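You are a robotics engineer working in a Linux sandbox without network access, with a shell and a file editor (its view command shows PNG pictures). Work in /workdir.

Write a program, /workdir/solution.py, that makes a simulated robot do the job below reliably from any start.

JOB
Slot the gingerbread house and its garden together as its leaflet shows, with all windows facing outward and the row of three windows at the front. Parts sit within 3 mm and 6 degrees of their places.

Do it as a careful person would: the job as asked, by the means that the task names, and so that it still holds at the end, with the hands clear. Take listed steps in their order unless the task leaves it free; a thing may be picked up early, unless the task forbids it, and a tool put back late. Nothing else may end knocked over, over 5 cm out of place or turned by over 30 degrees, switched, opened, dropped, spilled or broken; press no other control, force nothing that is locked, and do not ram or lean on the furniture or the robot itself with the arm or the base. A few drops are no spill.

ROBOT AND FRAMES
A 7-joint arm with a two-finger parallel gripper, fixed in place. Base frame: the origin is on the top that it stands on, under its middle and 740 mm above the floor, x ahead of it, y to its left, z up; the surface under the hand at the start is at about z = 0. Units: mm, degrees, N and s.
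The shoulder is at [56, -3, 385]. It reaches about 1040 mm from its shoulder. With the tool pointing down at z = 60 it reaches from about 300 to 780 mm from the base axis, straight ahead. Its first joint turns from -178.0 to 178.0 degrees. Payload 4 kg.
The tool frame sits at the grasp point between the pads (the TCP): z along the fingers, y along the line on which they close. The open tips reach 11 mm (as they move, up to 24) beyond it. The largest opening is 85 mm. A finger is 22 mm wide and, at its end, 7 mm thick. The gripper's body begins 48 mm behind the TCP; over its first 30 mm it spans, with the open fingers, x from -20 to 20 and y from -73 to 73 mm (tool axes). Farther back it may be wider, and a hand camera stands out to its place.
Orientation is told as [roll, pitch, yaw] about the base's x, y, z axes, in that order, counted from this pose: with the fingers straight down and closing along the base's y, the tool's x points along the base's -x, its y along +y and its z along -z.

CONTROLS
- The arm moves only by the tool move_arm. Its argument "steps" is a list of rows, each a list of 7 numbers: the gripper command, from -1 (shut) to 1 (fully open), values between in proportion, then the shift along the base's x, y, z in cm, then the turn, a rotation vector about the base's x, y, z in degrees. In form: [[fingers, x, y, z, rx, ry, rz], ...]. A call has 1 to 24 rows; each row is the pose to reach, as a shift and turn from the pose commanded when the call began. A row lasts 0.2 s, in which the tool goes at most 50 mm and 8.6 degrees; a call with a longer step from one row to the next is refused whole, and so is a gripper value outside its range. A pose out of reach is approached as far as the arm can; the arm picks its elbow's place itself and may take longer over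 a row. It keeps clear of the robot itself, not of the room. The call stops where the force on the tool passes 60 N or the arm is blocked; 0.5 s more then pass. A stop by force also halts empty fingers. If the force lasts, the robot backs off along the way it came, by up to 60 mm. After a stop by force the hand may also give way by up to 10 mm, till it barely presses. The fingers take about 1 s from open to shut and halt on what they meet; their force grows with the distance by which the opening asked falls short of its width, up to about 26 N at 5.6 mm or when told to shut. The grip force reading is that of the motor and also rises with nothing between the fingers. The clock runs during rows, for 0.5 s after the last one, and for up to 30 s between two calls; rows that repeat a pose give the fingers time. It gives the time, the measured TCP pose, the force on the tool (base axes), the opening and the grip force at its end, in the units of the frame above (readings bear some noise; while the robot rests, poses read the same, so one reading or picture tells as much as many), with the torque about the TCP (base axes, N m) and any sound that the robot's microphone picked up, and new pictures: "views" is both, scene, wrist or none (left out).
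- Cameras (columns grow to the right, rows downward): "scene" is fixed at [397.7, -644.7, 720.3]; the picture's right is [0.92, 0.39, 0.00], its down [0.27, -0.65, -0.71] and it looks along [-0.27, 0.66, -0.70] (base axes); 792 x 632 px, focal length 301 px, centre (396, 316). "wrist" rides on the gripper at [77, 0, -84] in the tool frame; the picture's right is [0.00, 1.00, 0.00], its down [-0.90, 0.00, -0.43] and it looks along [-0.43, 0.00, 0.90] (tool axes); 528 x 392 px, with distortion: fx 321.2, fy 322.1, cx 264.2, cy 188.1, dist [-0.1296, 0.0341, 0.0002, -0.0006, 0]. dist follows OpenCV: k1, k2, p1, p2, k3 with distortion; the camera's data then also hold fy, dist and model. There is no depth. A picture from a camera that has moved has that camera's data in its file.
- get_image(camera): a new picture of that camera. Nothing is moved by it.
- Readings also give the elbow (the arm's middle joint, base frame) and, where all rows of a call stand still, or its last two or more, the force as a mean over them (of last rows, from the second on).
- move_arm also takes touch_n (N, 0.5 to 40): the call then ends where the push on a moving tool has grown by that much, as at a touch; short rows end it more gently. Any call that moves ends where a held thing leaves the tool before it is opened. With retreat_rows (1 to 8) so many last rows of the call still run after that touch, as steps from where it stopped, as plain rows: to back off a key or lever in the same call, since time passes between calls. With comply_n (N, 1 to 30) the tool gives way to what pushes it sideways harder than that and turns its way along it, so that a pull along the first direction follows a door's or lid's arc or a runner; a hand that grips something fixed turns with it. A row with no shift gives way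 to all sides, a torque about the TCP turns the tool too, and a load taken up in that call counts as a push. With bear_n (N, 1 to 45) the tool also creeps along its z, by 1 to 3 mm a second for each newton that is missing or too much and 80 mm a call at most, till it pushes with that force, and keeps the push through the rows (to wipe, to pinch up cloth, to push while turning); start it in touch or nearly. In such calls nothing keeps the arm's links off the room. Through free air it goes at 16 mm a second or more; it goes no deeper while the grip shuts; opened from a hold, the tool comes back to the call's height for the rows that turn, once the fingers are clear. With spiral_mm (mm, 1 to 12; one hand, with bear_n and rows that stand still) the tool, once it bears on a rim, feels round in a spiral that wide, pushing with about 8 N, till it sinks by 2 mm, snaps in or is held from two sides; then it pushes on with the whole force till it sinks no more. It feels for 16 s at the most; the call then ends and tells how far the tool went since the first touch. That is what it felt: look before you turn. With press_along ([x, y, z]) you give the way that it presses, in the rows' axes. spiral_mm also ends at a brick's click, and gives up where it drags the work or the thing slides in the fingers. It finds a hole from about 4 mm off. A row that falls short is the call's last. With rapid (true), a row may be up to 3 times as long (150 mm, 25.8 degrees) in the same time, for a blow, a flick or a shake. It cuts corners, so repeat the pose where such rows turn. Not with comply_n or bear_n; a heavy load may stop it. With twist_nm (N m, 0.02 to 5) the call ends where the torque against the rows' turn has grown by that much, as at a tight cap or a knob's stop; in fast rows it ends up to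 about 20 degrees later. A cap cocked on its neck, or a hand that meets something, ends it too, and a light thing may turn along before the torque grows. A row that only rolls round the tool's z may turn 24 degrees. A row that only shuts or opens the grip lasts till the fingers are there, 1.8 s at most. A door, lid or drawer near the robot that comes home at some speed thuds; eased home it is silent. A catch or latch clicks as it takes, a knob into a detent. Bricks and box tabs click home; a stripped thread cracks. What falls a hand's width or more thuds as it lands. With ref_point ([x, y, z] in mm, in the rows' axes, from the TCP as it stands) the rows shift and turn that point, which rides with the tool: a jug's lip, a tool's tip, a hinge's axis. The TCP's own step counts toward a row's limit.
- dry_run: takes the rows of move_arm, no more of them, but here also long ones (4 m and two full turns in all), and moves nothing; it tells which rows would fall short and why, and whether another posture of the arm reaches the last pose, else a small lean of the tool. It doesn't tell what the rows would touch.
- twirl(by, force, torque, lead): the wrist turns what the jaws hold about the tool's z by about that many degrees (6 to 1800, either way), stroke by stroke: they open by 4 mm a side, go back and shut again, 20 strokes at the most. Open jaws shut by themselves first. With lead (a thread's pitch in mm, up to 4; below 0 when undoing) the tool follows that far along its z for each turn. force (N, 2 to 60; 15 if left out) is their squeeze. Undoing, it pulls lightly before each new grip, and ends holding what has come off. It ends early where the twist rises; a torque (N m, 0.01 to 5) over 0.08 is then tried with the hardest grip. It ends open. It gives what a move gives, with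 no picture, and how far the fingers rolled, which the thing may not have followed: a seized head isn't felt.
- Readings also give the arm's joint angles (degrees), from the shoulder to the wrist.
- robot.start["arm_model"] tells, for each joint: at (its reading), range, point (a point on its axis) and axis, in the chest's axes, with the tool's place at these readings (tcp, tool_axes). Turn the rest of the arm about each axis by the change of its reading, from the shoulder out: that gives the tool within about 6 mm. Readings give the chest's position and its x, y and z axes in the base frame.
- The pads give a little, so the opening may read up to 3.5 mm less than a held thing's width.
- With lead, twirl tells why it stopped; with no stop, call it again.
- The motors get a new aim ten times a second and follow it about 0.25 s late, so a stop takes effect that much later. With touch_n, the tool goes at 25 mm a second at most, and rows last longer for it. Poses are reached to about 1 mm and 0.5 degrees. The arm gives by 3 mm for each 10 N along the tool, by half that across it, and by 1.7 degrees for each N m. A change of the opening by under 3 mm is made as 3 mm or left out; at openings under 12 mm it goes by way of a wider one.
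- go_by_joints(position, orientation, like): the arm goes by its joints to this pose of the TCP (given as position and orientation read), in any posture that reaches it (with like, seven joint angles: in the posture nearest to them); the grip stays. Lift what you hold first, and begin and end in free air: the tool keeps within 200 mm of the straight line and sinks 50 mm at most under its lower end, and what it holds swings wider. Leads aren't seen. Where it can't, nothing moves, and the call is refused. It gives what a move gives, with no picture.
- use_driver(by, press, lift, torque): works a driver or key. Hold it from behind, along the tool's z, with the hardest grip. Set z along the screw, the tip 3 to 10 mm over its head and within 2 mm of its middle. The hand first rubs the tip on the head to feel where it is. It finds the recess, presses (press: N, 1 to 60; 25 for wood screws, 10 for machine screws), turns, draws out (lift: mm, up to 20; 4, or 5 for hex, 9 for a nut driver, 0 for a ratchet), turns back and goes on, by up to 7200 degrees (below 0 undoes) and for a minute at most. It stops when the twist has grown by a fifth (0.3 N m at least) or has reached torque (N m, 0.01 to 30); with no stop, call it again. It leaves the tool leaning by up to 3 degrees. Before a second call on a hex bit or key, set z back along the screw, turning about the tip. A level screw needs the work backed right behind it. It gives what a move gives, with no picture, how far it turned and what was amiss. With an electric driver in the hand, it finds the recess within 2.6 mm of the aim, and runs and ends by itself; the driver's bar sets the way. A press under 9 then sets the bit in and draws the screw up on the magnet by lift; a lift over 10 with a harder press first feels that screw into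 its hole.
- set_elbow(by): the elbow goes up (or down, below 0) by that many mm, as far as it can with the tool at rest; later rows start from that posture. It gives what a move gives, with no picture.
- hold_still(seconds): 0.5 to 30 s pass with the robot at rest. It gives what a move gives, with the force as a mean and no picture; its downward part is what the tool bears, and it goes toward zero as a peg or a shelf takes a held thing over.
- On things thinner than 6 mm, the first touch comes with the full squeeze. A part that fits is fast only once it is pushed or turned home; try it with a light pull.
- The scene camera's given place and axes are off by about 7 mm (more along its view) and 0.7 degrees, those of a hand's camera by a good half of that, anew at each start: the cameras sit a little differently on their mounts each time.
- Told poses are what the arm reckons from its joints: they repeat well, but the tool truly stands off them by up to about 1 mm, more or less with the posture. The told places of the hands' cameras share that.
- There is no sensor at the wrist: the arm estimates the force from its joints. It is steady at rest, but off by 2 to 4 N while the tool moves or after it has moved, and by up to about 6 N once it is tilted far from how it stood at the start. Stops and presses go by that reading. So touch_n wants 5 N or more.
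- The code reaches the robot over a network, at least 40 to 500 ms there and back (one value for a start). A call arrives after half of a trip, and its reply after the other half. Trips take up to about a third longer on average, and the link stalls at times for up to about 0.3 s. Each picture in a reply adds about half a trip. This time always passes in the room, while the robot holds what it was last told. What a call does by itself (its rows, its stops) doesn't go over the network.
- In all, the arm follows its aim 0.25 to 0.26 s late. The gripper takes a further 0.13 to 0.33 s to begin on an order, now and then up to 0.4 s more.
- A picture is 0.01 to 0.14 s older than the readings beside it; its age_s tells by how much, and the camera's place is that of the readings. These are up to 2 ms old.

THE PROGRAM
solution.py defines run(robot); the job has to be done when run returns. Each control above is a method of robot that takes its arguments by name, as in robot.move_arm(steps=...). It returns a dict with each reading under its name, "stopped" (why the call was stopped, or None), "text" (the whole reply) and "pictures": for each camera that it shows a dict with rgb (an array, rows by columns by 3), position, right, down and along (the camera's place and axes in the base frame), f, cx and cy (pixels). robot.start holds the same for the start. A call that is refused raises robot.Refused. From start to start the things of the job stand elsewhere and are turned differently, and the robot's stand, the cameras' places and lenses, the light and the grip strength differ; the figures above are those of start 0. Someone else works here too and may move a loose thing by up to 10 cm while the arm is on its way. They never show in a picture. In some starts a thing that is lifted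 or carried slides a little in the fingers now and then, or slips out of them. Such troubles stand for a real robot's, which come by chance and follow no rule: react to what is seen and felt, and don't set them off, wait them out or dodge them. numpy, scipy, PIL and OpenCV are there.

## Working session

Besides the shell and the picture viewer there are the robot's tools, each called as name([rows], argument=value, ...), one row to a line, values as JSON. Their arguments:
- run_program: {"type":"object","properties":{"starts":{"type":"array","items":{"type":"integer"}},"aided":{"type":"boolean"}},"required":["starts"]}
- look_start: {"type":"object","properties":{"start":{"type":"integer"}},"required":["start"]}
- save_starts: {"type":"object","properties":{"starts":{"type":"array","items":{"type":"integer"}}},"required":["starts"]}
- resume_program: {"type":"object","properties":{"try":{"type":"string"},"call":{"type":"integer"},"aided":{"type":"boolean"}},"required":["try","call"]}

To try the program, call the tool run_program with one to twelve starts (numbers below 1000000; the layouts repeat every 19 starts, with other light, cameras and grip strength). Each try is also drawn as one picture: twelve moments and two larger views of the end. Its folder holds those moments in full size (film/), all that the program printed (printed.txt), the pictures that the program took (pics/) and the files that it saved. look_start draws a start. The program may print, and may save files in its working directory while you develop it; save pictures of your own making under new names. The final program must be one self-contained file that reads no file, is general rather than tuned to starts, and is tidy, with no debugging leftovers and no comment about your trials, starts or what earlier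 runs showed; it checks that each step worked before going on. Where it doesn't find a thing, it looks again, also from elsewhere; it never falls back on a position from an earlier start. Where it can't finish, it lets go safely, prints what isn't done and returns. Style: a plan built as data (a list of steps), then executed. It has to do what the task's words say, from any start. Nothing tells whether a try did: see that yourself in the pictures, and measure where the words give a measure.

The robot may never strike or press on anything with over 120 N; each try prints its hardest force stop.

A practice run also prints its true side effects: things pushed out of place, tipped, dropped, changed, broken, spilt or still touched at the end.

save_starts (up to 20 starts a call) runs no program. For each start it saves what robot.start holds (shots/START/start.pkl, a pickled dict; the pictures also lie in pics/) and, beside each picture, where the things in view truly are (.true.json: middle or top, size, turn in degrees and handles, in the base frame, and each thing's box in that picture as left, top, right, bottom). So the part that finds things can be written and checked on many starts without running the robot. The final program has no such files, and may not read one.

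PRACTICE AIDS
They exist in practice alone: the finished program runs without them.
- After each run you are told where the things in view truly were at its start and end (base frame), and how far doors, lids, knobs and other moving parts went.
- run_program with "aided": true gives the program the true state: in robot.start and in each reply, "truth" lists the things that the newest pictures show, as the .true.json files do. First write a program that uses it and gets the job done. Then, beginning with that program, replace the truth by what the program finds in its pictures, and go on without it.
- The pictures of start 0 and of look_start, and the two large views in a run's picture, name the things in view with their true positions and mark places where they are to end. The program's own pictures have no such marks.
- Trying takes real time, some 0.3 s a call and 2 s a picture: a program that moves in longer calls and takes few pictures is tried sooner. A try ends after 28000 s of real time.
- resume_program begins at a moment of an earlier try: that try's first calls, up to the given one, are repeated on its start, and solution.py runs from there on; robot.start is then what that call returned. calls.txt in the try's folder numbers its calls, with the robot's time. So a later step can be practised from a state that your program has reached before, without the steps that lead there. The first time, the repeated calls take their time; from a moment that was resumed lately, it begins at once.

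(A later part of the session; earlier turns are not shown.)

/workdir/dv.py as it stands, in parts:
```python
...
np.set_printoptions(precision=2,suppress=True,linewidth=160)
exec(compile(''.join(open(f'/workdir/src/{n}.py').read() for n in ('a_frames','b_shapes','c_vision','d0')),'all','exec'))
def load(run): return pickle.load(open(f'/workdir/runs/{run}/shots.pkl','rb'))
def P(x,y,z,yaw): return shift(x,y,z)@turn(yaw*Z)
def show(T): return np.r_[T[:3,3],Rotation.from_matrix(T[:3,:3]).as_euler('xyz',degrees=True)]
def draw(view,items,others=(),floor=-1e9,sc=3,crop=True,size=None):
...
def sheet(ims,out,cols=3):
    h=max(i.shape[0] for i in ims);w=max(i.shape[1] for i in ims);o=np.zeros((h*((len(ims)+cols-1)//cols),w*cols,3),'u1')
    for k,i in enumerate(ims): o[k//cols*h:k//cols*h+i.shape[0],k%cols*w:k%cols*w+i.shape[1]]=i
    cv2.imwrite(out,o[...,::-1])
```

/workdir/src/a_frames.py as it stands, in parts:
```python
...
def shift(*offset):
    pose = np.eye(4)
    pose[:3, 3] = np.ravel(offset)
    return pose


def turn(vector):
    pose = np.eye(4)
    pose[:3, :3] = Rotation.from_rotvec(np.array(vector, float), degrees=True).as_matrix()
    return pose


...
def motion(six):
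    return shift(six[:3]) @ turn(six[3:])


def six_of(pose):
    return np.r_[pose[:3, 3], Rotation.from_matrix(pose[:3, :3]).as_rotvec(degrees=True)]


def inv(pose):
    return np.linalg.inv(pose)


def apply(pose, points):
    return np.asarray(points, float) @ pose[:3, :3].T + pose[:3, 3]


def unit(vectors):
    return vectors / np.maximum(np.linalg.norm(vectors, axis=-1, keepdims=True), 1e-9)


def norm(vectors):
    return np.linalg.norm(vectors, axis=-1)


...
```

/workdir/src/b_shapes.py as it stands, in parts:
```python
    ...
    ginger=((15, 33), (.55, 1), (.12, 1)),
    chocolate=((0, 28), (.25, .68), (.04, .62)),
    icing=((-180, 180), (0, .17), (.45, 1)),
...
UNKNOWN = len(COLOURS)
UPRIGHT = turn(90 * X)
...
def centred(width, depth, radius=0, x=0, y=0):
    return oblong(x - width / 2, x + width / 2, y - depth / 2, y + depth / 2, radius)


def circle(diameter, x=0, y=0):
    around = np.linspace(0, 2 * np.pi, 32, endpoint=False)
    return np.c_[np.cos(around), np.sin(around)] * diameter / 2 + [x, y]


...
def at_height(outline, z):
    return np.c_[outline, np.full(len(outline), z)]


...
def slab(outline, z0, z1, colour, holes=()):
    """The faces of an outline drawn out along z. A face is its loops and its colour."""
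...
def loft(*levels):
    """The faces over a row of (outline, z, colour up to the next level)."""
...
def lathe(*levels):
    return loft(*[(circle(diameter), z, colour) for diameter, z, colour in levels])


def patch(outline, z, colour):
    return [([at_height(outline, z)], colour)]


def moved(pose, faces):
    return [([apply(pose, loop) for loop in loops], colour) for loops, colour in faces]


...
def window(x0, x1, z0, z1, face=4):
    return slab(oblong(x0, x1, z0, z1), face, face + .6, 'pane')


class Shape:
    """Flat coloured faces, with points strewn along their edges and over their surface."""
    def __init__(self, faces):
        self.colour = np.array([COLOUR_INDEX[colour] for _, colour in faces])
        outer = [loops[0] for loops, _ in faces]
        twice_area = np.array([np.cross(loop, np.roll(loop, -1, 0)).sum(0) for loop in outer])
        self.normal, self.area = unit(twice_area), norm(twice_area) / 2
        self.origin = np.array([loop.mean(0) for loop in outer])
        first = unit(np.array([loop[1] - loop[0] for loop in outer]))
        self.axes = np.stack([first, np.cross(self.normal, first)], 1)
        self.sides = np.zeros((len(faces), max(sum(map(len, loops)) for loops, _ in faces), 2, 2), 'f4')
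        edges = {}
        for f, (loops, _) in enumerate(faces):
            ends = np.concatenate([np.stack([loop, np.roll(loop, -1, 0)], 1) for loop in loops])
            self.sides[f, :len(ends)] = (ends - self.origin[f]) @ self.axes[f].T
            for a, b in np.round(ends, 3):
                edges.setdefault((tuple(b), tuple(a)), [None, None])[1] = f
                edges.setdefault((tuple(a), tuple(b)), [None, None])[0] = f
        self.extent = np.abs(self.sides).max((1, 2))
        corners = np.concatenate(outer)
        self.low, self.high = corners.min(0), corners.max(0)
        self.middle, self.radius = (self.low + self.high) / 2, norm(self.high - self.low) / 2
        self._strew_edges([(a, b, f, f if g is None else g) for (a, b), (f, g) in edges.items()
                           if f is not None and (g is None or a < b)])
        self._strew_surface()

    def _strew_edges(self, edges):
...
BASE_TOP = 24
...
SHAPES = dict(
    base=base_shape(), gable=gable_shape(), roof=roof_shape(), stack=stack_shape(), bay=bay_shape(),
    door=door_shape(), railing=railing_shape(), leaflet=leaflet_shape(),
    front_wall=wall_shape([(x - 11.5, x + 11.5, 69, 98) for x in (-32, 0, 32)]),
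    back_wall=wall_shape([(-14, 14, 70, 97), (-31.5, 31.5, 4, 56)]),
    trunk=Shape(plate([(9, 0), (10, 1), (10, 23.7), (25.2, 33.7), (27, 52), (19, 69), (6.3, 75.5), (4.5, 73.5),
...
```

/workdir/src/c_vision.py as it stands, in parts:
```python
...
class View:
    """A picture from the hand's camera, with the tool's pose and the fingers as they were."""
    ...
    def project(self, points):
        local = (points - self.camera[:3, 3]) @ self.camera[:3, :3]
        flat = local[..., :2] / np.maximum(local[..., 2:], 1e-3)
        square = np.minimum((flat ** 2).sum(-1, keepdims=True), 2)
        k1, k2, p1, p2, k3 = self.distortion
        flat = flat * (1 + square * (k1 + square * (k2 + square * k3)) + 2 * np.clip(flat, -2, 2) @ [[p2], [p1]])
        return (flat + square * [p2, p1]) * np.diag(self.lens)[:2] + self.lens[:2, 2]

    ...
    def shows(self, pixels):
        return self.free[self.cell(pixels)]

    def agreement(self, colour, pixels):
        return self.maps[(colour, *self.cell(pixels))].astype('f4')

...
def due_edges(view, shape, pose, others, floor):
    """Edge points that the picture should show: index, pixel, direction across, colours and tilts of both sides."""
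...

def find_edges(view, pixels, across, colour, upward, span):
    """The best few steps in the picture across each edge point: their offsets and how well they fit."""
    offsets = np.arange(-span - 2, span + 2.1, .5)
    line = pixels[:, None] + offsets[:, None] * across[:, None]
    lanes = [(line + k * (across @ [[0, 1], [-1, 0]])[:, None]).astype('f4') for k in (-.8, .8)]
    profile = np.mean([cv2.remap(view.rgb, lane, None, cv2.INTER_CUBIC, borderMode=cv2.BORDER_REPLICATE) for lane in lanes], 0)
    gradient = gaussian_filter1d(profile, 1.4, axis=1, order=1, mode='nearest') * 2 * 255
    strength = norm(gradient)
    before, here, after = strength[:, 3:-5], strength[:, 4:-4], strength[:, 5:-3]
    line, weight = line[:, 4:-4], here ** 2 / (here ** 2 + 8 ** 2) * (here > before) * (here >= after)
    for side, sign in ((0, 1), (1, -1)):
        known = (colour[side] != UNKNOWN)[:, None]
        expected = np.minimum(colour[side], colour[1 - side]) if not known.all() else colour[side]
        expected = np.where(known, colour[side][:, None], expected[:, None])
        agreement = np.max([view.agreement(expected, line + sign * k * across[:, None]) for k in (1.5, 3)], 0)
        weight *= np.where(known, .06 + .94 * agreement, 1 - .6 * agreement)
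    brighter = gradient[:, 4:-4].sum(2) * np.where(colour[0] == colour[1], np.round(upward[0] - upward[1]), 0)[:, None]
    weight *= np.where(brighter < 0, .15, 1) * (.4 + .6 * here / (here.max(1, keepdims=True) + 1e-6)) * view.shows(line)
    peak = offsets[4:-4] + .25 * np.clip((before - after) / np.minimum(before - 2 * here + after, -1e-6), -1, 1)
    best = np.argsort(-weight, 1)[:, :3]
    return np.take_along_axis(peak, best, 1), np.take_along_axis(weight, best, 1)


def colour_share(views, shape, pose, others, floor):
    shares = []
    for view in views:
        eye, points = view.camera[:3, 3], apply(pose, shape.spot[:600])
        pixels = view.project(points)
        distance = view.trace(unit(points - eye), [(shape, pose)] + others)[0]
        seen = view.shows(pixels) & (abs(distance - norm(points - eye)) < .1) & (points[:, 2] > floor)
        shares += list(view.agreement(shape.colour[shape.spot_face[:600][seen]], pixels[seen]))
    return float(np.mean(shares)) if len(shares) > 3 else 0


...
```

```bash
cd /workdir
cat > src/c_search.py <<'E'
def probes(shape, rest, floor):
    """Points on a resting shape and just outside its edges, each with two normals, a colour and a group."""
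    spots = apply(rest, shape.spot)
    normals, colours = shape.normal @ rest[:3, :3].T, shape.colour
    usable = (spots[:, 2] > floor) & (normals[shape.spot_face, 2] > -.5)
    pools = [np.flatnonzero(usable & (colours[shape.spot_face] == colour)) for colour in range(UNKNOWN)]
    shares = np.sqrt([len(pool) for pool in pools])
    chosen = np.concatenate([pool[:int(110 * share / shares.sum() + 2)] for pool, share in zip(pools, shares)])
    face = shape.spot_face[chosen]
    rims = apply(rest, shape.point)
    sharp = np.flatnonzero((normals[shape.beside].prod(1).sum(1) < .1) & (rims[:, 2] > floor))
    if len(sharp) < 100:
        sharp = np.flatnonzero((normals[shape.beside].prod(1).sum(1) < .95) & (rims[:, 2] > floor))
    sharp = np.random.default_rng(0).permutation(sharp)[:70]
    pair = shape.beside[sharp]
    outside = rims[sharp] + (2.5 + shape.radius / 50) * unit(normals[pair].sum(1))
    upper = pair[np.arange(len(pair)), normals[pair, 2].argmax(1)]
    return (np.r_[spots[chosen], outside], np.r_[normals[face], normals[pair[:, 0]]], np.r_[0 * normals[face], normals[pair[:, 1]]],
            colours[np.r_[face, upper]], np.r_[colours[face], np.full(len(pair), UNKNOWN)])


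def spin(points, yaws):
    """Points turned about the vertical, for many turns at once."""
    cos, sin = np.cos(np.radians(yaws)), np.sin(np.radians(yaws))
    x, y, z = np.moveaxis(points, -1, 0)
    return np.stack(np.broadcast_arrays(cos * x - sin * y, sin * x + cos * y, z), -1)


def likeness(views, probe, places):
    """How well the pictures' colours suit the shape at each place (x, y, yaw)."""
    points, first, second, colour, group = probe
    groups = (group[:, None] == np.unique(group)).astype('f4')
    origins, outside = at_height(places[:, :2], 0), group == UNKNOWN
    agreed, counted = np.zeros((2, len(places), groups.shape[1]))
    for view in views:
        near = np.flatnonzero((abs(view.project(origins + points.mean(0) * Z) / view.size - .5) < .6).all(1))
        eye = spin(view.camera[:3, 3] - origins[near], -places[near, 2])
        active = (eye @ first.T > (first * points).sum(1)) != (eye @ second.T > (second * points).sum(1))
        pixels = view.project(spin(points[None], places[near, 2:]) + origins[near, None])
        active = active & view.shows(pixels)
        agreed[near] += (abs(outside - view.agreement(colour, pixels)) * active) @ groups
        counted[near] += active @ groups
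    weights = groups.sum(0) / len(group)
    return np.exp(np.log((agreed + .15 + .05 * counted) / (counted + 1.5)) @ weights)


def search(views, shape, rest, floor=0, near=None, radius=np.inf, keep=5):
    """The likeliest poses of a shape that rests as given, anywhere or near a point."""
    random, probe = np.random.default_rng(1), probes(shape, rest, floor)
    points, colours = probe[0][probe[4] != UNKNOWN], probe[3][probe[4] != UNKNOWN]
    places = []
    for view, colour in product(views, np.unique(colours)):
        pixels = np.argwhere((view.maps[colour] > .5) & view.free)[:, ::-1]
        if len(pixels) < 4:
            continue
        squares = np.unique(pixels // 12 @ [1, 1000], return_inverse=True, return_counts=True)
        chance = squares[2][squares[1]] ** -.5
        rays = view.rays(pixels[random.choice(len(pixels), 6000, p=chance / chance.sum())])
        yaws, eye = random.uniform(-180, 180, len(rays)), view.camera[:3, 3]
        anchors = spin(random.choice(points[colours == colour], len(rays)), yaws)
        spots = (eye + rays * (anchors[:, 2:] - eye[2]) / np.minimum(rays[:, 2:], -.05) - anchors)[:, :2]
        good = (norm(spots) < 1050) & (norm(spots - (0 if near is None else near[:2])) < radius)
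        places.append(np.c_[spots, yaws][good][:min(12 * len(squares[0]), 2500)])
    places = np.concatenate(places + [np.zeros((0, 3))])
    if not len(places):
        return []
    size = np.array([2 + shape.radius / 15] * 2 + [10])
    for count, scale in ((120, 1), (80, .8), (50, .5), (40, .3), (40, .15), (keep, 0)):
        scores = np.concatenate([likeness(views, probe, some) for some in np.array_split(places, len(places) // 2000 + 1)])
        places, best = places[np.argsort(-scores)[:3000]], []
        while len(places) and len(best) < count:
            best.append(places[0])
            apart, turned = norm(places[:, :2] - places[0, :2]), abs((places[:, 2] - places[0, 2] + 180) % 360 - 180)
            places = places[(apart > 8 + shape.radius / 4) | ((turned > 40) & (not shape.round))]
        places = np.concatenate([best] + [best + random.normal(size=(len(best), 3)) * size * scale for _ in range(14)])
    return [shift(x, y, 0) @ turn(yaw * Z) @ rest for x, y, yaw in best]


E
python - <<'E'
import re
s=open('src/b_shapes.py').read()
s=s.replace("""        self._strew_edges([""","""        self.round = np.ptp(norm(corners[np.argsort(-norm(corners[:, :2]))[:32], :2])) < .01 and len(faces) > 90
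        self._strew_edges([""")
open('src/b_shapes.py','w').write(s)
s=open('dv.py').read().replace("'c_vision','d0'","'c_vision','c_search','d0','e_arm'");open('dv.py','w').write(s)
E
cat > tmp/t1.py <<'E'
exec(open('dv.py').read())
S=load('013_start1');M=motion(np.load('tmp/he5.npy'));V=[View(s,M) for s in S[:6]]
print({k:s.round for k,s in SHAPES.items()})
for name,z,fl in (('base',0,0),('leaflet',0,0),('gable',5,18),('front_wall',5,18),('back_wall',5,18),('trunk',5,18),('crown',5,18),('railing',5,18),('door',5,18),('roof',0,0),('stack',0,0),('bay',0,0),('pot',0,0),('pillar_box',0,0),('lamp',5,26)):
    t=time.time();sh=SHAPES[name];G=search(V,sh,shift(0,0,z),fl,keep=5);t1=time.time();print(name,round(t1-t,1))
    for g in G:
        f=fit(V,sh,g,[5,5,1,.3,.3,10],floor=fl-.1,spans=(5,3))
        print('   ',show(g)[[0,1,5]],likeness(V,probes(sh,shift(0,0,z),fl),show(g)[None,[0,1,5]]),show(f.pose)[[0,1,2,5]],round(f.edges,2),round(f.colours,2),f.count)
E
python tmp/t1.py; python - <<'E'
exec(open('/workdir/dv.py').read())
S=load('013_start1');sheet([s['pictures']['wrist']['rgb'][::-1,::-1] for s in S[:6]],'/workdir/tmp/m1.png',3)
E
```

```text
{'base': np.False_, 'gable': np.False_, 'roof': np.False_, 'stack': np.False_, 'bay': False, 'door': np.False_, 'railing': np.False_, 'leaflet': np.False_, 'front_wall': np.False_, 'back_wall': np.False_, 'trunk': np.False_, 'crown': np.False_, 'pot': True, 'pillar_box': True, 'lamp': True}
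base 2.1
    [ 456.5  -157.88   49.99] [0.76] [ 452.03 -158.43   -0.16   49.17] 0.89 0.97 975
    [-442.04 -897.95 -160.26] [0.72] [-445.36 -896.69    1.02 -160.74] 0.18 0.62 196
    [-305.05 -898.    175.87] [0.72] [-307.46 -897.76    1.64  172.87] 0.12 0.69 359
    [-336.28 -873.74   10.99] [0.71] [-336.4  -874.5    -0.08   11.57] 0.19 0.69 244
    [ -4.4  287.35  53.38] [0.71] [ -6.75 287.27   0.49  52.89] 0.12 0.73 610
leaflet 0.6
    [334.27 254.98  45.63] [0.97] [326.25 252.27   1.06  44.34] 0.27 0.93 306
    [ 240.8   314.08 -122.71] [0.94] [ 233.4   319.74    2.89 -122.83] 0.41 0.92 202
    [-406.98 -405.82  176.84] [0.94] [-409.68 -409.82    0.31  179.32] 0.41 0.95 134
    [-421.73 -502.97 -154.58] [0.93] [-423.6  -505.39    0.11 -154.99] 0.44 0.97 154
    [-296.98 -437.37 -146.04] [0.92] [-295.91 -434.2     0.23 -146.37] 0.26 0.85 264
gable 0.7
    [  19.9  -336.13 -103.19] [0.89] [  22.27 -336.57    5.4  -113.13] 0.55 0.36 56
    [ 187.78 -292.69   59.13] [0.88] [ 186.47 -292.7     4.59   56.27] 0.57 0.81 61
    [-327.92 -825.52  -18.39] [0.88] [-323.23 -820.61    4.38   -7.32] 0.11 0.77 52
    [-319.48 -806.46   72.53] [0.88] [-310.88 -801.68    4.83   73.56] 0.45 0.96 69
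    [ 169.38 -306.26  146.3 ] [0.87] [ 176.8  -293.9     5.09  129.19] 0.06 0.7 33
front_wall 1.3
    [ 101.16 -391.67   47.1 ] [0.83] [ 105.79 -394.74    5.81   46.72] 0.89 0.67 153
    [ 116.01 -311.57  -43.92] [0.78] [ 112.89 -312.67    2.25  -39.6 ] 0.34 0.49 63
    [ 153.1  -298.7    89.62] [0.77] [ 149.61 -295.7     2.75   90.6 ] 0.36 0.65 84
    [ 122.54 -368.95   45.48] [0.75] [ 126.58 -370.08    5.46   46.21] 0.65 0.59 153
    [-271.23 -819.22  128.21] [0.75] [-269.81 -822.22    4.83  125.97] 0.26 0.85 68
back_wall 1.4
    [ 165.7  -304.38 -112.41] [0.83] [ 169.22 -308.38    6.26 -119.94] 0.42 0.78 78
    [ 203.13 -267.35   58.37] [0.83] [ 196.59 -265.25    6.09   67.13] 0.65 0.88 55
    [ 122.82 -315.99  -47.45] [0.8] [ 128.72 -313.27    4.83  -57.62] 0.23 0.58 69
    [-329.71 -835.69   77.26] [0.8] [-332.51 -846.45    5.67   80.18] 0.44 0.78 50
    [ 199.55 -231.68  -12.65] [0.76] [ 206.9  -225.99    5.03  -24.27] 0.5 0.68 28
trunk 0.2
    [ 188.98 -438.08   41.67] [0.87] [ 187.29 -437.42    4.4    46.39] 0.9 0.73 69
    [ 190.17 -440.61 -116.57] [0.77] [ 186.22 -437.32    0.69 -133.17] 0.91 0.65 71
    [ 169.92 -449.72   25.97] [0.7] [ 176.41 -449.31    6.05   17.82] 0.25 0.48 73
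    [ 192.97 -437.64   81.91] [0.7] [ 188.25 -439.24    0.59   56.87] 0.59 0.68 60
    [ 183.68 -442.26 -157.23] [0.69] [ 189.66 -440.34    3.9  -147.24] 0.7 0.73 69
crown 0.3
    [ 263.39 -358.63   44.62] [0.97] [ 263.19 -358.07    5.15   46.97] 0.88 0.98 38
    [ 264.21 -359.09 -137.47] [0.96] [ 263.43 -357.93    5.34 -133.34] 0.91 0.99 38
    [ 253.73 -379.32  -85.54] [0.78] [ 254.1  -381.38    4.77  -86.76] 0.4 0.59 33
    [ 279.45 -349.08   15.36] [0.78] [ 276.27 -350.15    5.36   19.  ] 0.46 0.67 37
    [ 284.31 -353.43  -29.5 ] [0.75] [ 280.84 -355.78    5.03  -27.02] 0.38 0.54 35
railing 1.5
    [ 278.59 -448.61   48.76] [0.89] [ 280.15 -449.48    4.53   46.19] 0.94 0.84 39
    [485.13 138.82 118.33] [0.8] [479.62 139.38   5.38 124.04] 0.52 0.73 39
    [522.31 182.66 117.97] [0.79] [519.56 183.75   5.26 116.95] 0.59 0.81 39
    [526.05 142.25  53.37] [0.79] [527.01 142.     5.85  51.19] 0.68 0.74 37
    [ 529.74  138.68 -111.55] [0.77] [ 529.41  139.58    5.01 -110.99] 0.61 0.79 46
door 0.9
    [591.72 -38.   -97.88] [0.84] [594.1  -43.61   4.88 -89.53] 0.44 0.84 23
    [ -18.18 -738.79   93.46] [0.81] [ -24.03 -738.15    3.98   75.07] 0.77 0.92 23
    [ -58.16 -747.75  -70.23] [0.79] [ -55.88 -740.97    4.94  -58.29] 0.68 0.9 23
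    [ -26.67 -750.27   29.98] [0.77] [ -28.7  -745.41    4.85   35.6 ] 0.65 0.93 23
    [ -53.69 -747.06  -14.27] [0.77] [ -47.21 -747.35    4.99  -23.02] 0.66 0.93 22
roof 2.8
    [570.13  59.36  47.15] [0.81] [571.97  60.98   0.92  44.57] 0.94 0.71 276
    [502.62 138.48  93.4 ] [0.7] [502.18 137.45  -4.21  97.58] 0.25 0.5 167
    [-289.9  -833.29  -73.41] [0.69] [-290.1  -829.76    0.47  -74.42] 0.19 0.84 140
    [ 19.32 292.05 -48.59] [0.69] [ 23.14 295.92   3.15 -44.7 ] 0.17 0.8 177
    [  67.61  340.36 -135.48] [0.68] [  67.19  341.61   -0.78 -139.72] 0.32 0.88 275
stack 1.5
    [-207.76 -309.39  -23.61] [0.83] [-204.29 -299.84    0.17  -37.12] 0.53 0.92 15
    [-205.22 -296.01   75.63] [0.82] [-211.23 -298.35    0.13   97.77] 0.39 0.78 15
    [-168.42 -290.88  117.06] [0.78] [-168.62 -294.3    -0.18  121.48] 0.29 0.63 44
    [-163.36 -295.28   60.6 ] [0.78] [-165.48 -290.66   -0.08   52.4 ] 0.28 0.62 50
    [-206.19 -305.56 -123.97] [0.77] [-205.42 -303.67    0.21 -105.39] 0.43 0.74 24
bay 2.2
    [ 525.96 -190.05    1.66] [0.76] [ 526.31 -192.33    1.18   -5.58] 0.4 0.78 23
    [ 715.67  143.8  -131.42] [0.75] [ 713.37  140.24    0.16 -160.77] 0.76 0.66 79
    [ 529.79 -190.05   82.  ] [0.75] [ 532.64 -193.37   -0.04   91.43] 0.28 0.56 46
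    [-196.08 -302.16   44.13] [0.74] [-200.1  -306.77    0.05   65.56] 0.25 0.51 32
    [ 536.03 -193.56  138.37] [0.73] [ 532.88 -191.92   -2.28  139.56] 0.42 0.64 40
pot 1.4
    [-470.07  741.16 -156.69] [0.82] [-472.6   741.24   -0.27 -158.52] 0.56 0.94 17
    [-186.26 -363.11  -59.92] [0.82] [-187.75 -360.02    0.29  -54.86] 0.65 0.63 9
    [-371.06 -555.74   37.6 ] [0.81] [-373.52 -559.65   -0.05   27.13] 0.68 0.6 17
    [-467.33 -519.47    0.85] [0.8] [-470.68 -523.79    0.05    0.12] 0.73 0.58 9
    [ -41.77 -881.94  -97.11] [0.8] [ -47.06 -887.12    0.09  -95.7 ] 0.47 0.94 8
pillar_box 0.6
    [ -26.73 -736.15   41.89] [0.69] [ -27.19 -734.79    3.98   49.34] 0.63 0.93 33
    [ -56.5  -731.12 -140.79] [0.66] [ -55.07 -738.5     0.77 -139.48] 0.64 0.89 33
    [594.17 -33.66 176.87] [0.65] [595.88 -35.15  -1.03 164.67] 0.99 0.67 33
    [ -57.23 -751.03  -37.45] [0.58] [ -55.67 -742.62    0.47  -21.35] 0.44 0.89 32
    [ -44.47 -719.55   28.24] [0.55] [ -46.29 -722.62    1.42   30.54] 0.51 0.51 32
lamp 1.1
    [592.26 250.04 -27.45] [0.8] [592.23 248.22   7.05 -19.01] 0.97 0.7 54
    [-182.63 -349.54  -54.05] [0.76] [-175.04 -346.68    4.99  -56.18] 0.2 0.56 19
    [-460.01  796.77  -55.67] [0.72] [-446.59  791.04    4.4   -56.43] 0.24 0.7 26
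    [-471.91  768.09  -33.18] [0.7] [-472.27  767.59    4.99  -30.55] 0.47 0.8 24
    [-413.36  717.15 -170.9 ] [0.69] [-412.28  716.11    4.89 -151.41] 0.47 0.68 31
```

View /workdir/tmp/m1.png

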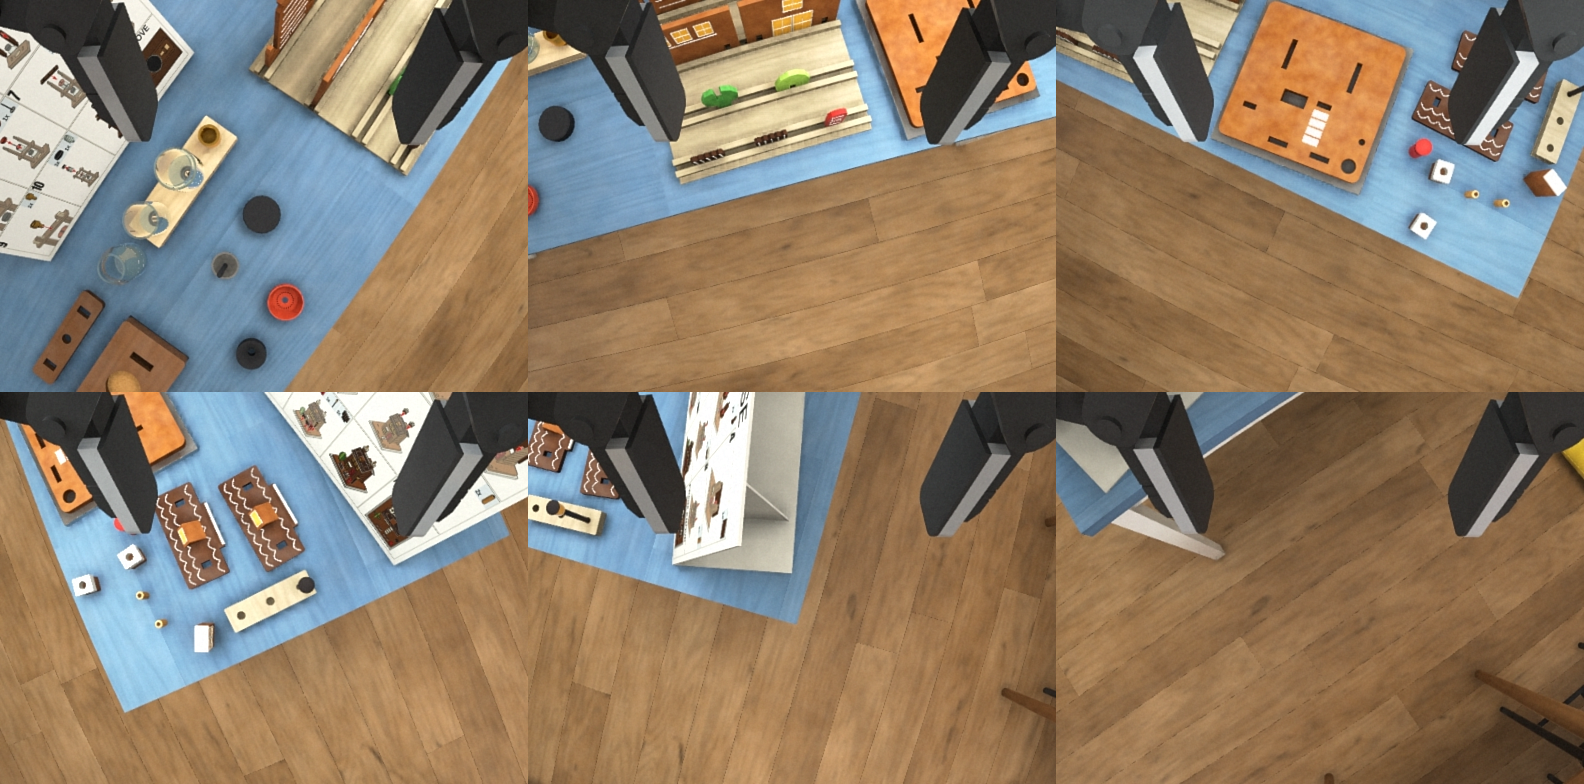

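```bash
cd /workdir; cat > tmp/tune.py <<'E'
exec(open('/workdir/dv.py').read())
_se=Shape._strew_edges
def _se2(self,edges):
    _se(self,edges);self.a=np.array([e[0] for e in edges]);self.b=np.array([e[1] for e in edges])
Shape._strew_edges=_se2
def tune(build,theta,groups,sd=1.5,iters=(6,4,3,2),he=None,out=None,size=380,cols=5,cam=(.3,.05)):
    """groups: (views,pose,spread,others,floor)"""
    names=list(theta);th=np.array([theta[k] for k in names],float);th0=th.copy();groups=[list(g) for g in groups]
    nv=sum(len(g[0]) for g in groups);D=np.zeros((nv,6));cams=[v.camera.copy() for g in groups for v in g[0]];H=np.zeros(6)
    priors=[g[1].copy() for g in groups]
    for span in iters:
        sh=Shape(build(**dict(zip(names,th))));dP=[]
        share=((sh.point-sh.a[sh.edge])*(sh.b-sh.a)[sh.edge]).sum(1)/((sh.b-sh.a)[sh.edge]**2).sum(1)
        for k in range(len(th)):
            t=th.copy();t[k]+=.05;s2=Shape(build(**dict(zip(names,t))));assert len(s2.a)==len(sh.a),names[k]
            sw=norm(s2.a-sh.a)>norm(s2.b-sh.a);a2=np.where(sw[:,None],s2.b,s2.a);b2=np.where(sw[:,None],s2.a,s2.b)
            dP.append((a2[sh.edge]+share[:,None]*(b2-a2)[sh.edge]-sh.point)/.05)
        n=len(th)+6*len(groups)+6*nv+6;rows=[];vi=0
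        for gi,g in enumerate(groups):
            views,pose,spread,others,floor=g
            if span==iters[0]: pose=g[1]=fit(views,sh,pose,spread,others,floor,spans=(14,7,4)).pose
            for v in views:
                d=due_edges(v,sh,pose,list(others),floor)
                if d:
                    idx,pix,ac=d[:3];J=np.zeros((len(idx),n));m=lambda W:((v.project(W)-pix)*ac).sum(1)/.01;W=apply(pose,sh.point[idx])
                    for k in range(len(th)): J[:,k]=m(apply(pose,sh.point[idx]+.01*dP[k][idx]))
                    for k,e in enumerate(np.eye(6)*.01):
                        J[:,len(th)+6*gi+k]=m(apply(pose@motion(e),sh.point[idx]))
                        J[:,len(th)+6*len(groups)+6*vi+k]=J[:,n-6+k]=m(apply(v.camera@inv(motion(e))@inv(v.camera),W))
                    cnt=np.bincount(sh.edge[idx])[sh.edge[idx]]/2+.5
                    rows.append((J,.04+cnt*.03,*find_edges(v,*d[1:],span)))
                vi+=1
        J,var,off,w=[np.concatenate(c) for c in zip(*rows)]
        st=np.r_[np.full(len(th),sd**-2.),np.concatenate([np.array(g[2],float)**-2 for g in groups]),np.tile(np.repeat(cam,3)**-2.,nv),np.full(6,.1 if he else 1e6)]
        pull=st*np.r_[th0-th,np.concatenate([six_of(inv(g[1])@p) for g,p in zip(groups,priors)]),-D.ravel(),-H];x=np.zeros(n)
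        for width in np.geomspace(span/2,.5,14):
            b=w/(1+((off-(J@x)[:,None])/width)**2/3)**3;b/=b.sum(1,keepdims=True)+.06
            A=J.T@(J*(b.sum(1)/var)[:,None])+np.diag(st);x=np.linalg.solve(A,J.T@((b*off).sum(1)/var)+pull)
        th+=x[:len(th)];D+=x[len(th)+6*len(groups):-6].reshape(-1,6);H+=x[-6:];vi=0
        for gi,g in enumerate(groups):
            g[1]=g[1]@motion(x[len(th)+6*gi:][:6])
            for v in g[0]: v.camera=cams[vi]@motion(D[vi]+H);vi+=1
    sg=np.sqrt(np.diag(np.linalg.inv(A)))
    print(' '.join(f'{k}={t:.2f}({s:.2f})' for k,t,s in zip(names,th,sg)))
    r=abs(off-(J@x)[:,None])[np.arange(len(w)),b.argmax(1)];print('med res',np.median(r).round(3),'poses',*[show(g[1]) for g in groups],'cam',D.std(0),'H',H)
    sh=Shape(build(**dict(zip(names,th))))
    if out: sheet([draw(v,[(sh,g[1])],g[3],g[4],sc=4,size=size) for g in groups for v in g[0]][:cols*3],out,cols)
    return sh,groups
M=motion(np.load('/workdir/tmp/he5.npy'))
_R={}
def VS(run,ids):
    if run not in _R: _R[run]=load(f'{run:03d}_start1')
    return [View(_R[run][i],M) for i in ids]
FLAT=[3,3,.5,.1,.1,5]
E
cat > tmp/t2.py <<'E'
exec(open('tmp/tune.py').read())
def base(w,d,r,bw,bd,bz,pz,sx,sy,sp,sw,sd,sh,hx,hz,ty,ry):
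    holes = [centred(9+hx, 51+hx, x=-54, y=39), centred(9+hx, 51+hx, x=54, y=39), centred(39+hx, 21+hx, x=-21, y=-25.5),
             centred(23+hx, 9+hx, x=26, y=-19.5), centred(21+hx, 9+hx, x=-82, y=ty), centred(31+hx, 9+hx, x=-20, y=ry),
             centred(31+hx, 9+hx, x=48, y=ry), circle(10+hx, 100, -51), circle(23+hx, 94, -93)]
    faces = slab(centred(w, d, r), pz, BASE_TOP, 'ginger', holes) + slab(centred(bw, bd), hz, bz, 'dull')
    for k in range(4):
        faces += slab(centred(sw, sd, x=sx, y=sy-sp*k), BASE_TOP, BASE_TOP + sh, 'icing')
    return faces
tune(base,dict(w=232,d=230,r=10,bw=254,bd=254,bz=12,pz=12.01,sx=26,sy=-36,sp=14,sw=24,sd=11,sh=1,hx=0,hz=0,ty=-59,ry=-97),[(VS(5,range(12))+VS(13,[2,6,7,8,9,10])+VS(5,[27]),P(452.3,-158.5,0,49.2),[3,3,3,.3,.3,5],[],-1)],he=True,out='tmp/m1.png',size=500,cols=4)
E
python tmp/t2.py
```

```text
w=231.67(0.04) d=229.64(0.04) r=11.66(0.07) bw=253.34(0.08) bd=254.24(0.08) bz=11.09(0.08) pz=12.22(0.03) sx=26.00(0.01) sy=-35.50(0.02) sp=14.01(0.01) sw=24.34(0.03) sd=11.30(0.02) sh=0.53(0.04) hx=0.01(0.01) hz=0.42(0.16) ty=-59.00(0.02) ry=-96.99(0.02)
med res 0.158 poses [ 452.28 -158.52   -0.07   -0.      0.05   49.13] cam [0.16 0.19 0.15 0.02 0.03 0.02] H [ 0.03 -0.06  0.07 -0.01 -0.01  0.04]
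```

```bash
cd /workdir; cat > tmp/t3.py <<'E'
exec(open('tmp/tune.py').read())
def stack(cw,cd,cr,bw,bd,br,z1,z2,hd,hz):
    return slab(centred(bw, bd, br), 0, z1, 'ginger') + slab(centred(cw,cd,cr), z1+.01, z2, 'icing', [circle(hd)])+patch(circle(hd+1),hz,'ginger')
tune(stack,dict(cw=27,cd=31,cr=2,bw=24,bd=28,br=2,z1=18,z2=29,hd=13,hz=19),[(VS(13,range(11,18))+VS(5,[24,27,29,30]),P(641,-13,0,53),FLAT,[(SHAPES['pillar_box'],P(596,-35,0,0))],-1)],out='tmp/m1.png')
def bay(w,d,r,c,z1,z2,cw,cd,cr,wx,w0,w1):
    body = centred(w, d, r)
    faces = loft((centred(w-2*c, d-2*c, .5), 0, 'ginger'), (body, c, 'ginger'), (body, z1, 'ginger'))+slab(centred(cw,cd,cr),z1+.01,z2,'icing')
    return faces + moved(UPRIGHT, window(-wx, wx, w0, w1, d/2))
B=P(452.3,-158.5,0,49.15)
tune(bay,dict(w=38,d=20,r=1.5,c=1,z1=53,z2=56,cw=38,cd=20,cr=1.5,wx=15,w0=20,w1=48),[(VS(13,[19,20])+VS(5,[33,34])+VS(7,[4]),P(714,140,0,200),FLAT,[],-1)],out='tmp/m2.png')
E
python tmp/t3.py; python -c "
import cv2,numpy as np
cv2.imwrite('/workdir/tmp/m3.png',np.vstack([cv2.imread('/workdir/tmp/m1.png'),cv2.imread('/workdir/tmp/m2.png')]))"
```

```text
cw=27.22(0.03) cd=31.21(0.04) cr=2.25(0.04) bw=24.05(0.06) bd=28.10(0.07) br=2.14(0.10) z1=18.03(0.05) z2=28.98(0.05) hd=12.71(0.02) hz=19.00(1.50)
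med res 0.088 poses [640.77 -12.63   0.23   0.04   0.02  52.9 ] cam [0.18 0.11 0.21 0.01 0.01 0.01] H [-0. -0. -0.  0.  0.  0.]
w=37.48(0.10) d=20.97(0.27) r=-0.02(0.04) c=2.50(0.37) z1=53.42(0.34) z2=55.68(0.34) cw=37.66(0.07) cd=20.31(0.06) cr=1.65(0.08) wx=16.54(0.05) w0=21.35(0.35) w1=47.27(0.34)
med res 0.194 poses [ 713.26  140.7     0.02    0.03    0.05 -160.32] cam [0.18 0.08 0.26 0.03 0.02 0.03] H [-0. -0. -0.  0.  0.  0.]
```

View /workdir/tmp/m3.png

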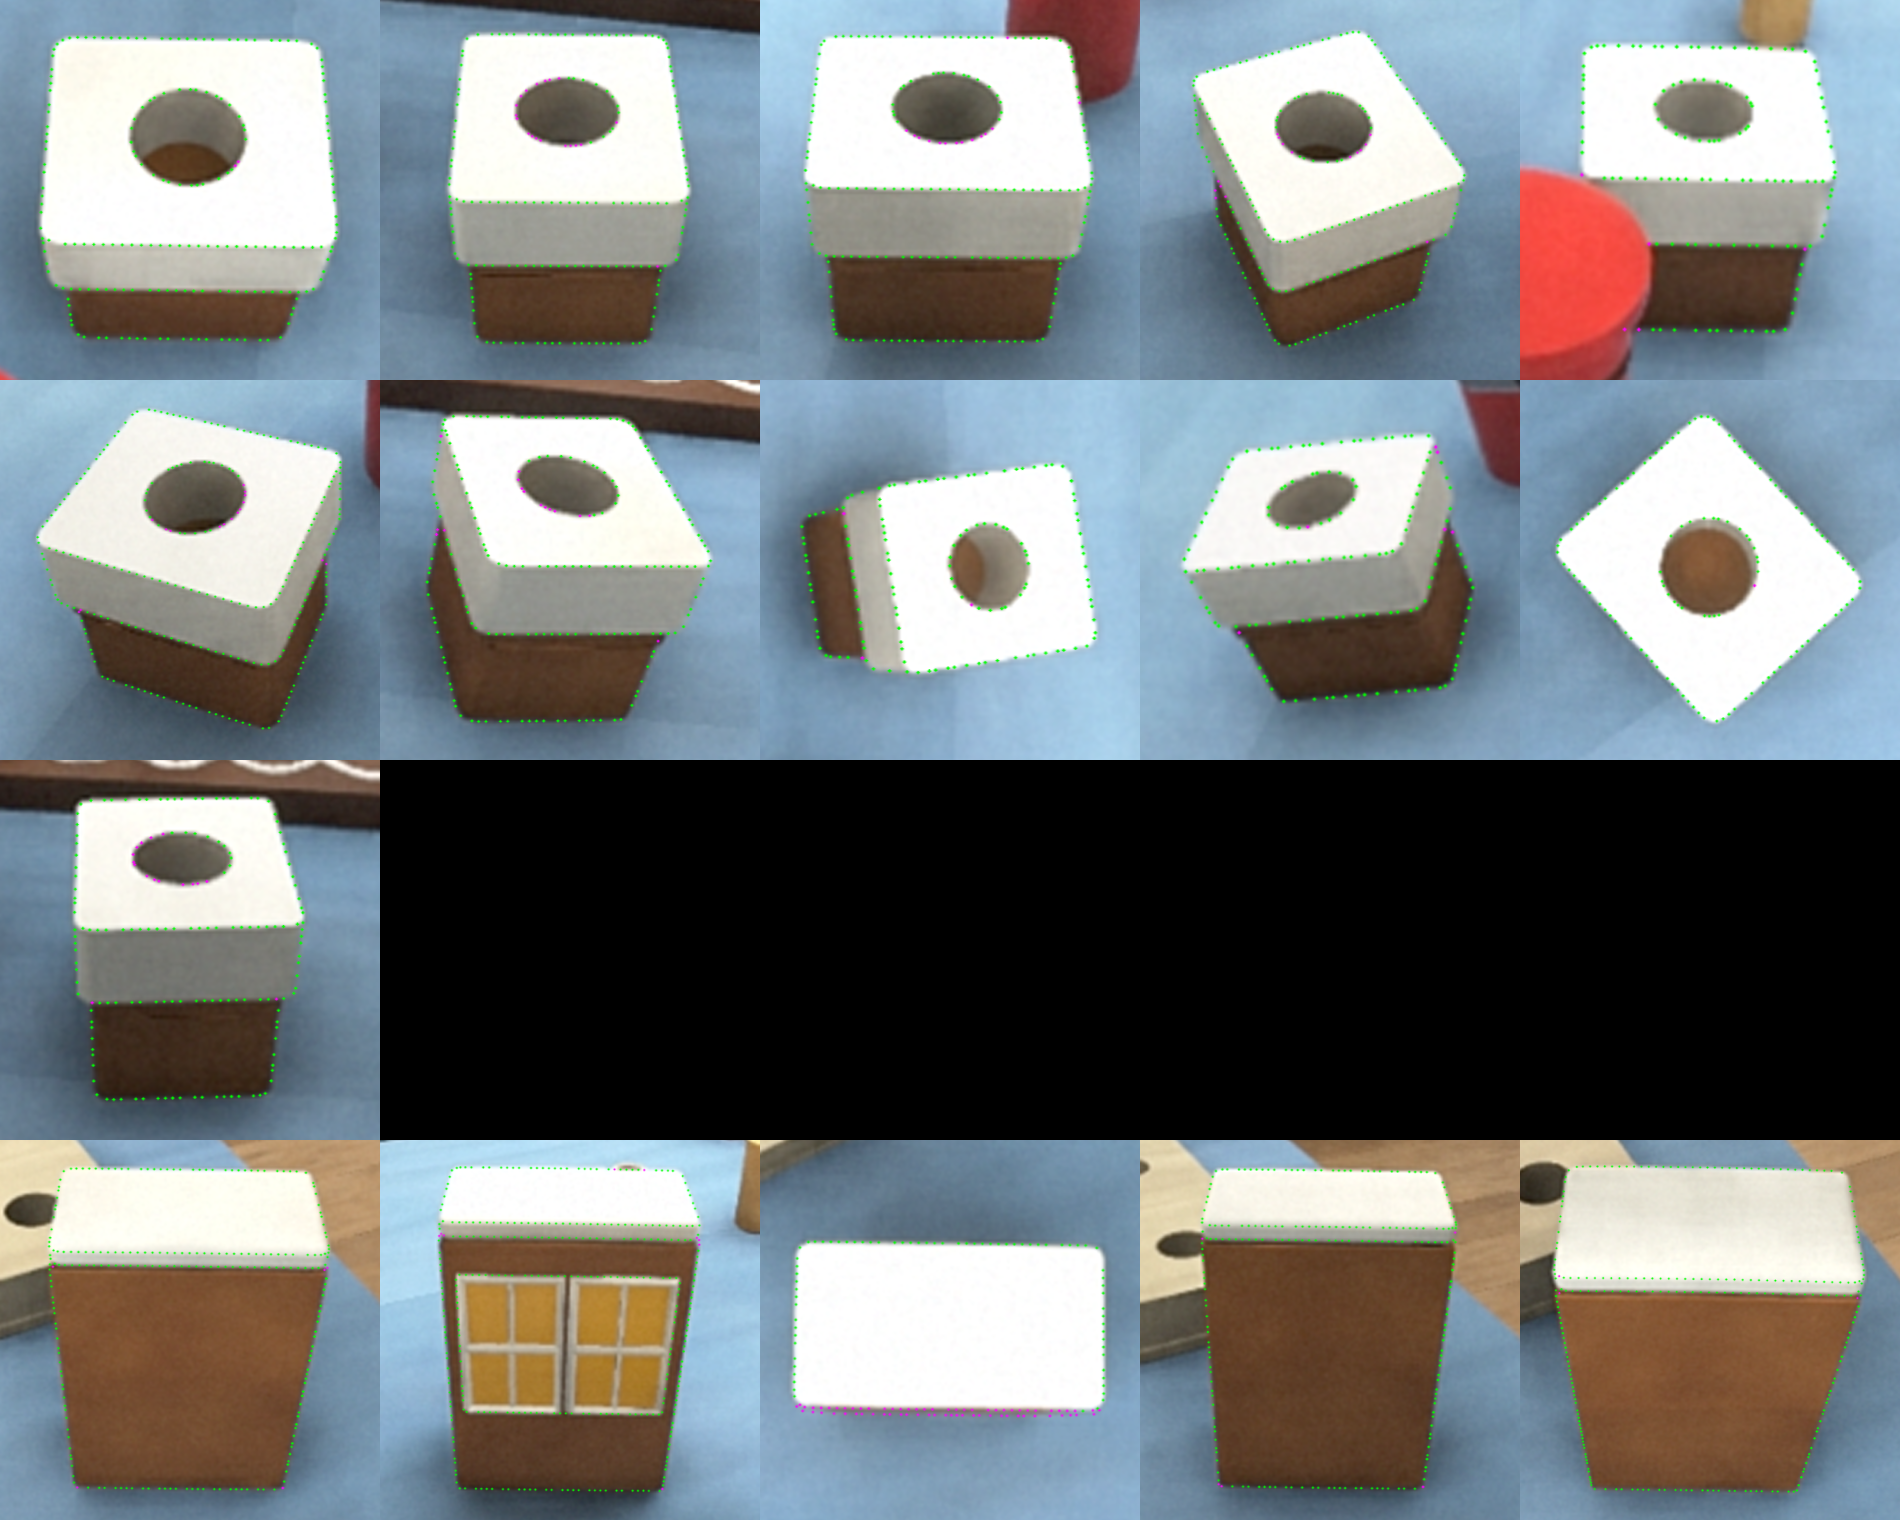

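```bash
cd /workdir; cat > tmp/t3.py <<'E'
exec(open('tmp/tune.py').read())
def stack(cw,cd,cr,bw,bd,br,z1,z2,hd):
    return slab(centred(bw, bd, br), 0, z1, 'ginger') + slab(centred(cw,cd,cr), z1+.01, z2, 'icing', [circle(hd)])
def pot(d,c,h,dt,ct,dc):
    return lathe((d-2*c, 0, 'wafer'), (d, c, 'wafer'), (d, h-ct, 'wafer'), (dt, h, 'wafer'))+ patch(circle(dc), h+.1, 'chocolate')
src=open('src/c_vision.py').read();src=src[src.index('def find_edges'):src.index('def colour_share')]
for g in (1,1.5,2.2):
    exec(src.replace("gradient = gaussian_filter1d(profile, 1.4, axis=1, order=1, mode='nearest') * 2 * 255",f"profile=np.maximum(profile,1e-3);gradient = gaussian_filter1d(profile**{g}, 1.4, axis=1, order=1, mode='nearest') * 2 * 255/({g}*profile.mean((1,2),keepdims=True)**({g}-1))"))
    tune(stack,dict(cw=27,cd=31,cr=2,bw=24,bd=28,br=2,z1=18,z2=29,hd=13),[(VS(13,range(11,18))+VS(5,[24,27,29,30]),P(641,-13,0,53),FLAT,[(SHAPES['pillar_box'],P(596,-35,0,0))],-1)])
    tune(pot,dict(d=12,c=1.5,h=30,dt=9.5,ct=1.5,dc=7),[(VS(13,[18,19,20])+VS(5,[33,34]),P(722,66,0,0),[3,3,.3,.1,.1,.01],[],-1),(VS(13,[11,12,13,14,18])+VS(7,[16]),P(691,23,0,0),[3,3,.3,.1,.1,.01],[],-1)],out='tmp/m1.png' if g==1 else None)
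E
python tmp/t3.py
```

```text
cw=27.22(0.03) cd=31.21(0.04) cr=2.25(0.04) bw=24.06(0.06) bd=28.11(0.06) br=2.15(0.10) z1=18.03(0.05) z2=28.98(0.05) hd=12.73(0.02)
med res 0.088 poses [640.77 -12.63   0.23   0.03   0.01  52.89] cam [0.18 0.11 0.22 0.01 0.01 0.01] H [-0. -0. -0.  0.  0.  0.]
d=12.03(0.02) c=2.07(0.20) h=30.77(0.18) dt=9.04(0.02) ct=1.63(0.02) dc=6.69(0.02)
med res 0.114 poses [720.75  67.1    0.03  -0.02  -0.04  -0.  ] [690.61  23.78  -0.28  -0.02   0.03  -0.  ] cam [0.15 0.14 0.24 0.02 0.01 0.01] H [-0. -0.  0.  0.  0.  0.]
cw=27.17(0.03) cd=31.16(0.04) cr=2.21(0.04) bw=24.17(0.06) bd=28.22(0.06) br=2.21(0.10) z1=18.07(0.05) z2=28.99(0.05) hd=12.82(0.02)
med res 0.084 poses [640.78 -12.63   0.22   0.01   0.02  52.91] cam [0.19 0.11 0.22 0.01 0.01 0.01] H [-0. -0. -0.  0.  0.  0.]
d=12.03(0.02) c=1.82(0.20) h=30.60(0.18) dt=9.05(0.02) ct=1.63(0.02) dc=6.77(0.02)
med res 0.101 poses [720.82  67.18   0.06   0.02  -0.07  -0.  ] [690.6   23.78  -0.16  -0.04  -0.01  -0.  ] cam [0.12 0.12 0.2  0.01 0.02 0.01] H [-0. -0.  0.  0.  0.  0.]
cw=27.11(0.03) cd=31.09(0.04) cr=2.14(0.05) bw=24.31(0.06) bd=28.36(0.06) br=2.28(0.10) z1=18.11(0.05) z2=29.01(0.05) hd=12.92(0.02)
med res 0.09 poses [640.78 -12.64   0.2   -0.     0.02  52.93] cam [0.19 0.12 0.22 0.01 0.01 0.01] H [-0. -0. -0.  0.  0.  0.]
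d=12.02(0.02) c=1.49(0.19) h=30.41(0.17) dt=9.07(0.02) ct=1.63(0.02) dc=6.85(0.02)
med res 0.12 poses [720.85  67.32   0.11   0.09  -0.1   -0.  ] [690.59  23.8   -0.05  -0.05  -0.07  -0.  ] cam [0.14 0.1  0.26 0.02 0.02 0.02] H [-0. -0.  0. -0.  0.  0.]
```

```bash
cd /workdir; cat > tmp/t4.py <<'E'
exec(open('tmp/tune.py').read())
RND=[3,3,.3,.1,.1,.01]
def pillar(d,c,b0,b1,z0,dc,z1,z2,dt,h):
    return lathe((d-2*c, 0, 'red'), (d, c, 'red'), (d, b0, 'black'), (d, b1, 'red'), (d, z0, 'red'),(dc, z1, 'red'), (dc, z2, 'red'), (dt, h, 'red'))
tune(pillar,dict(d=22,c=1.5,b0=36,b1=39,z0=44,dc=24.5,z1=45,z2=48,dt=8,h=52),[(VS(13,[15,16,17,11,12,14])+VS(5,[29,24,30])+VS(7,[15]),P(596,-35,0,0),RND,[(SHAPES['stack'],P(640.8,-12.6,0,53))],-1)],out='tmp/m1.png',sd=3)
def lamp(d,z0,d1,z1,d2,z2,d3,z3,h):
    return lathe((7, 0, 'black'), (d, 1, 'black'), (d, z0, 'amber'), (d1, z1, 'amber'), (d2, z2, 'black'),(d3, z3, 'black'), (2, h, 'black'))
tune(lamp,dict(d=9,z0=72,d1=15,z1=75,d2=18,z2=90,d3=21,z3=91,h=100),[(VS(7,[13,14])+VS(12,[33])+VS(13,[3,4,20]),P(592,248,5,0),[3,3,.01,1,1,.01],[],27)],out='tmp/m2.png',sd=4)
E
python tmp/t4.py; python -c "
import cv2,numpy as np
cv2.imwrite('/workdir/tmp/m3.png',np.vstack([cv2.imread('/workdir/tmp/m1.png'),cv2.imread('/workdir/tmp/m2.png')]))"
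```

```text
d=21.90(0.03) c=1.77(0.18) b0=34.08(0.17) b1=36.97(0.17) z0=41.90(0.17) dc=25.02(0.03) z1=43.23(0.17) z2=46.17(0.17) dt=15.08(0.03) h=51.00(0.17)
med res 0.217 poses [596.57 -35.5   -0.17  -0.1    0.11  -0.  ] cam [0.45 0.42 0.89 0.03 0.03 0.05] H [-0. -0. -0.  0. -0.  0.]
d=8.76(0.06) z0=74.74(0.24) d1=14.67(0.14) z1=77.44(0.25) d2=20.92(0.19) z2=92.81(0.30) d3=21.87(0.06) z3=93.12(0.22) h=99.56(0.22)
med res 0.099 poses [591.61 249.62   5.01   0.54   0.18   0.  ] cam [0.04 0.12 0.11 0.01 0.01 0.01] H [ 0. -0.  0.  0.  0.  0.]
```

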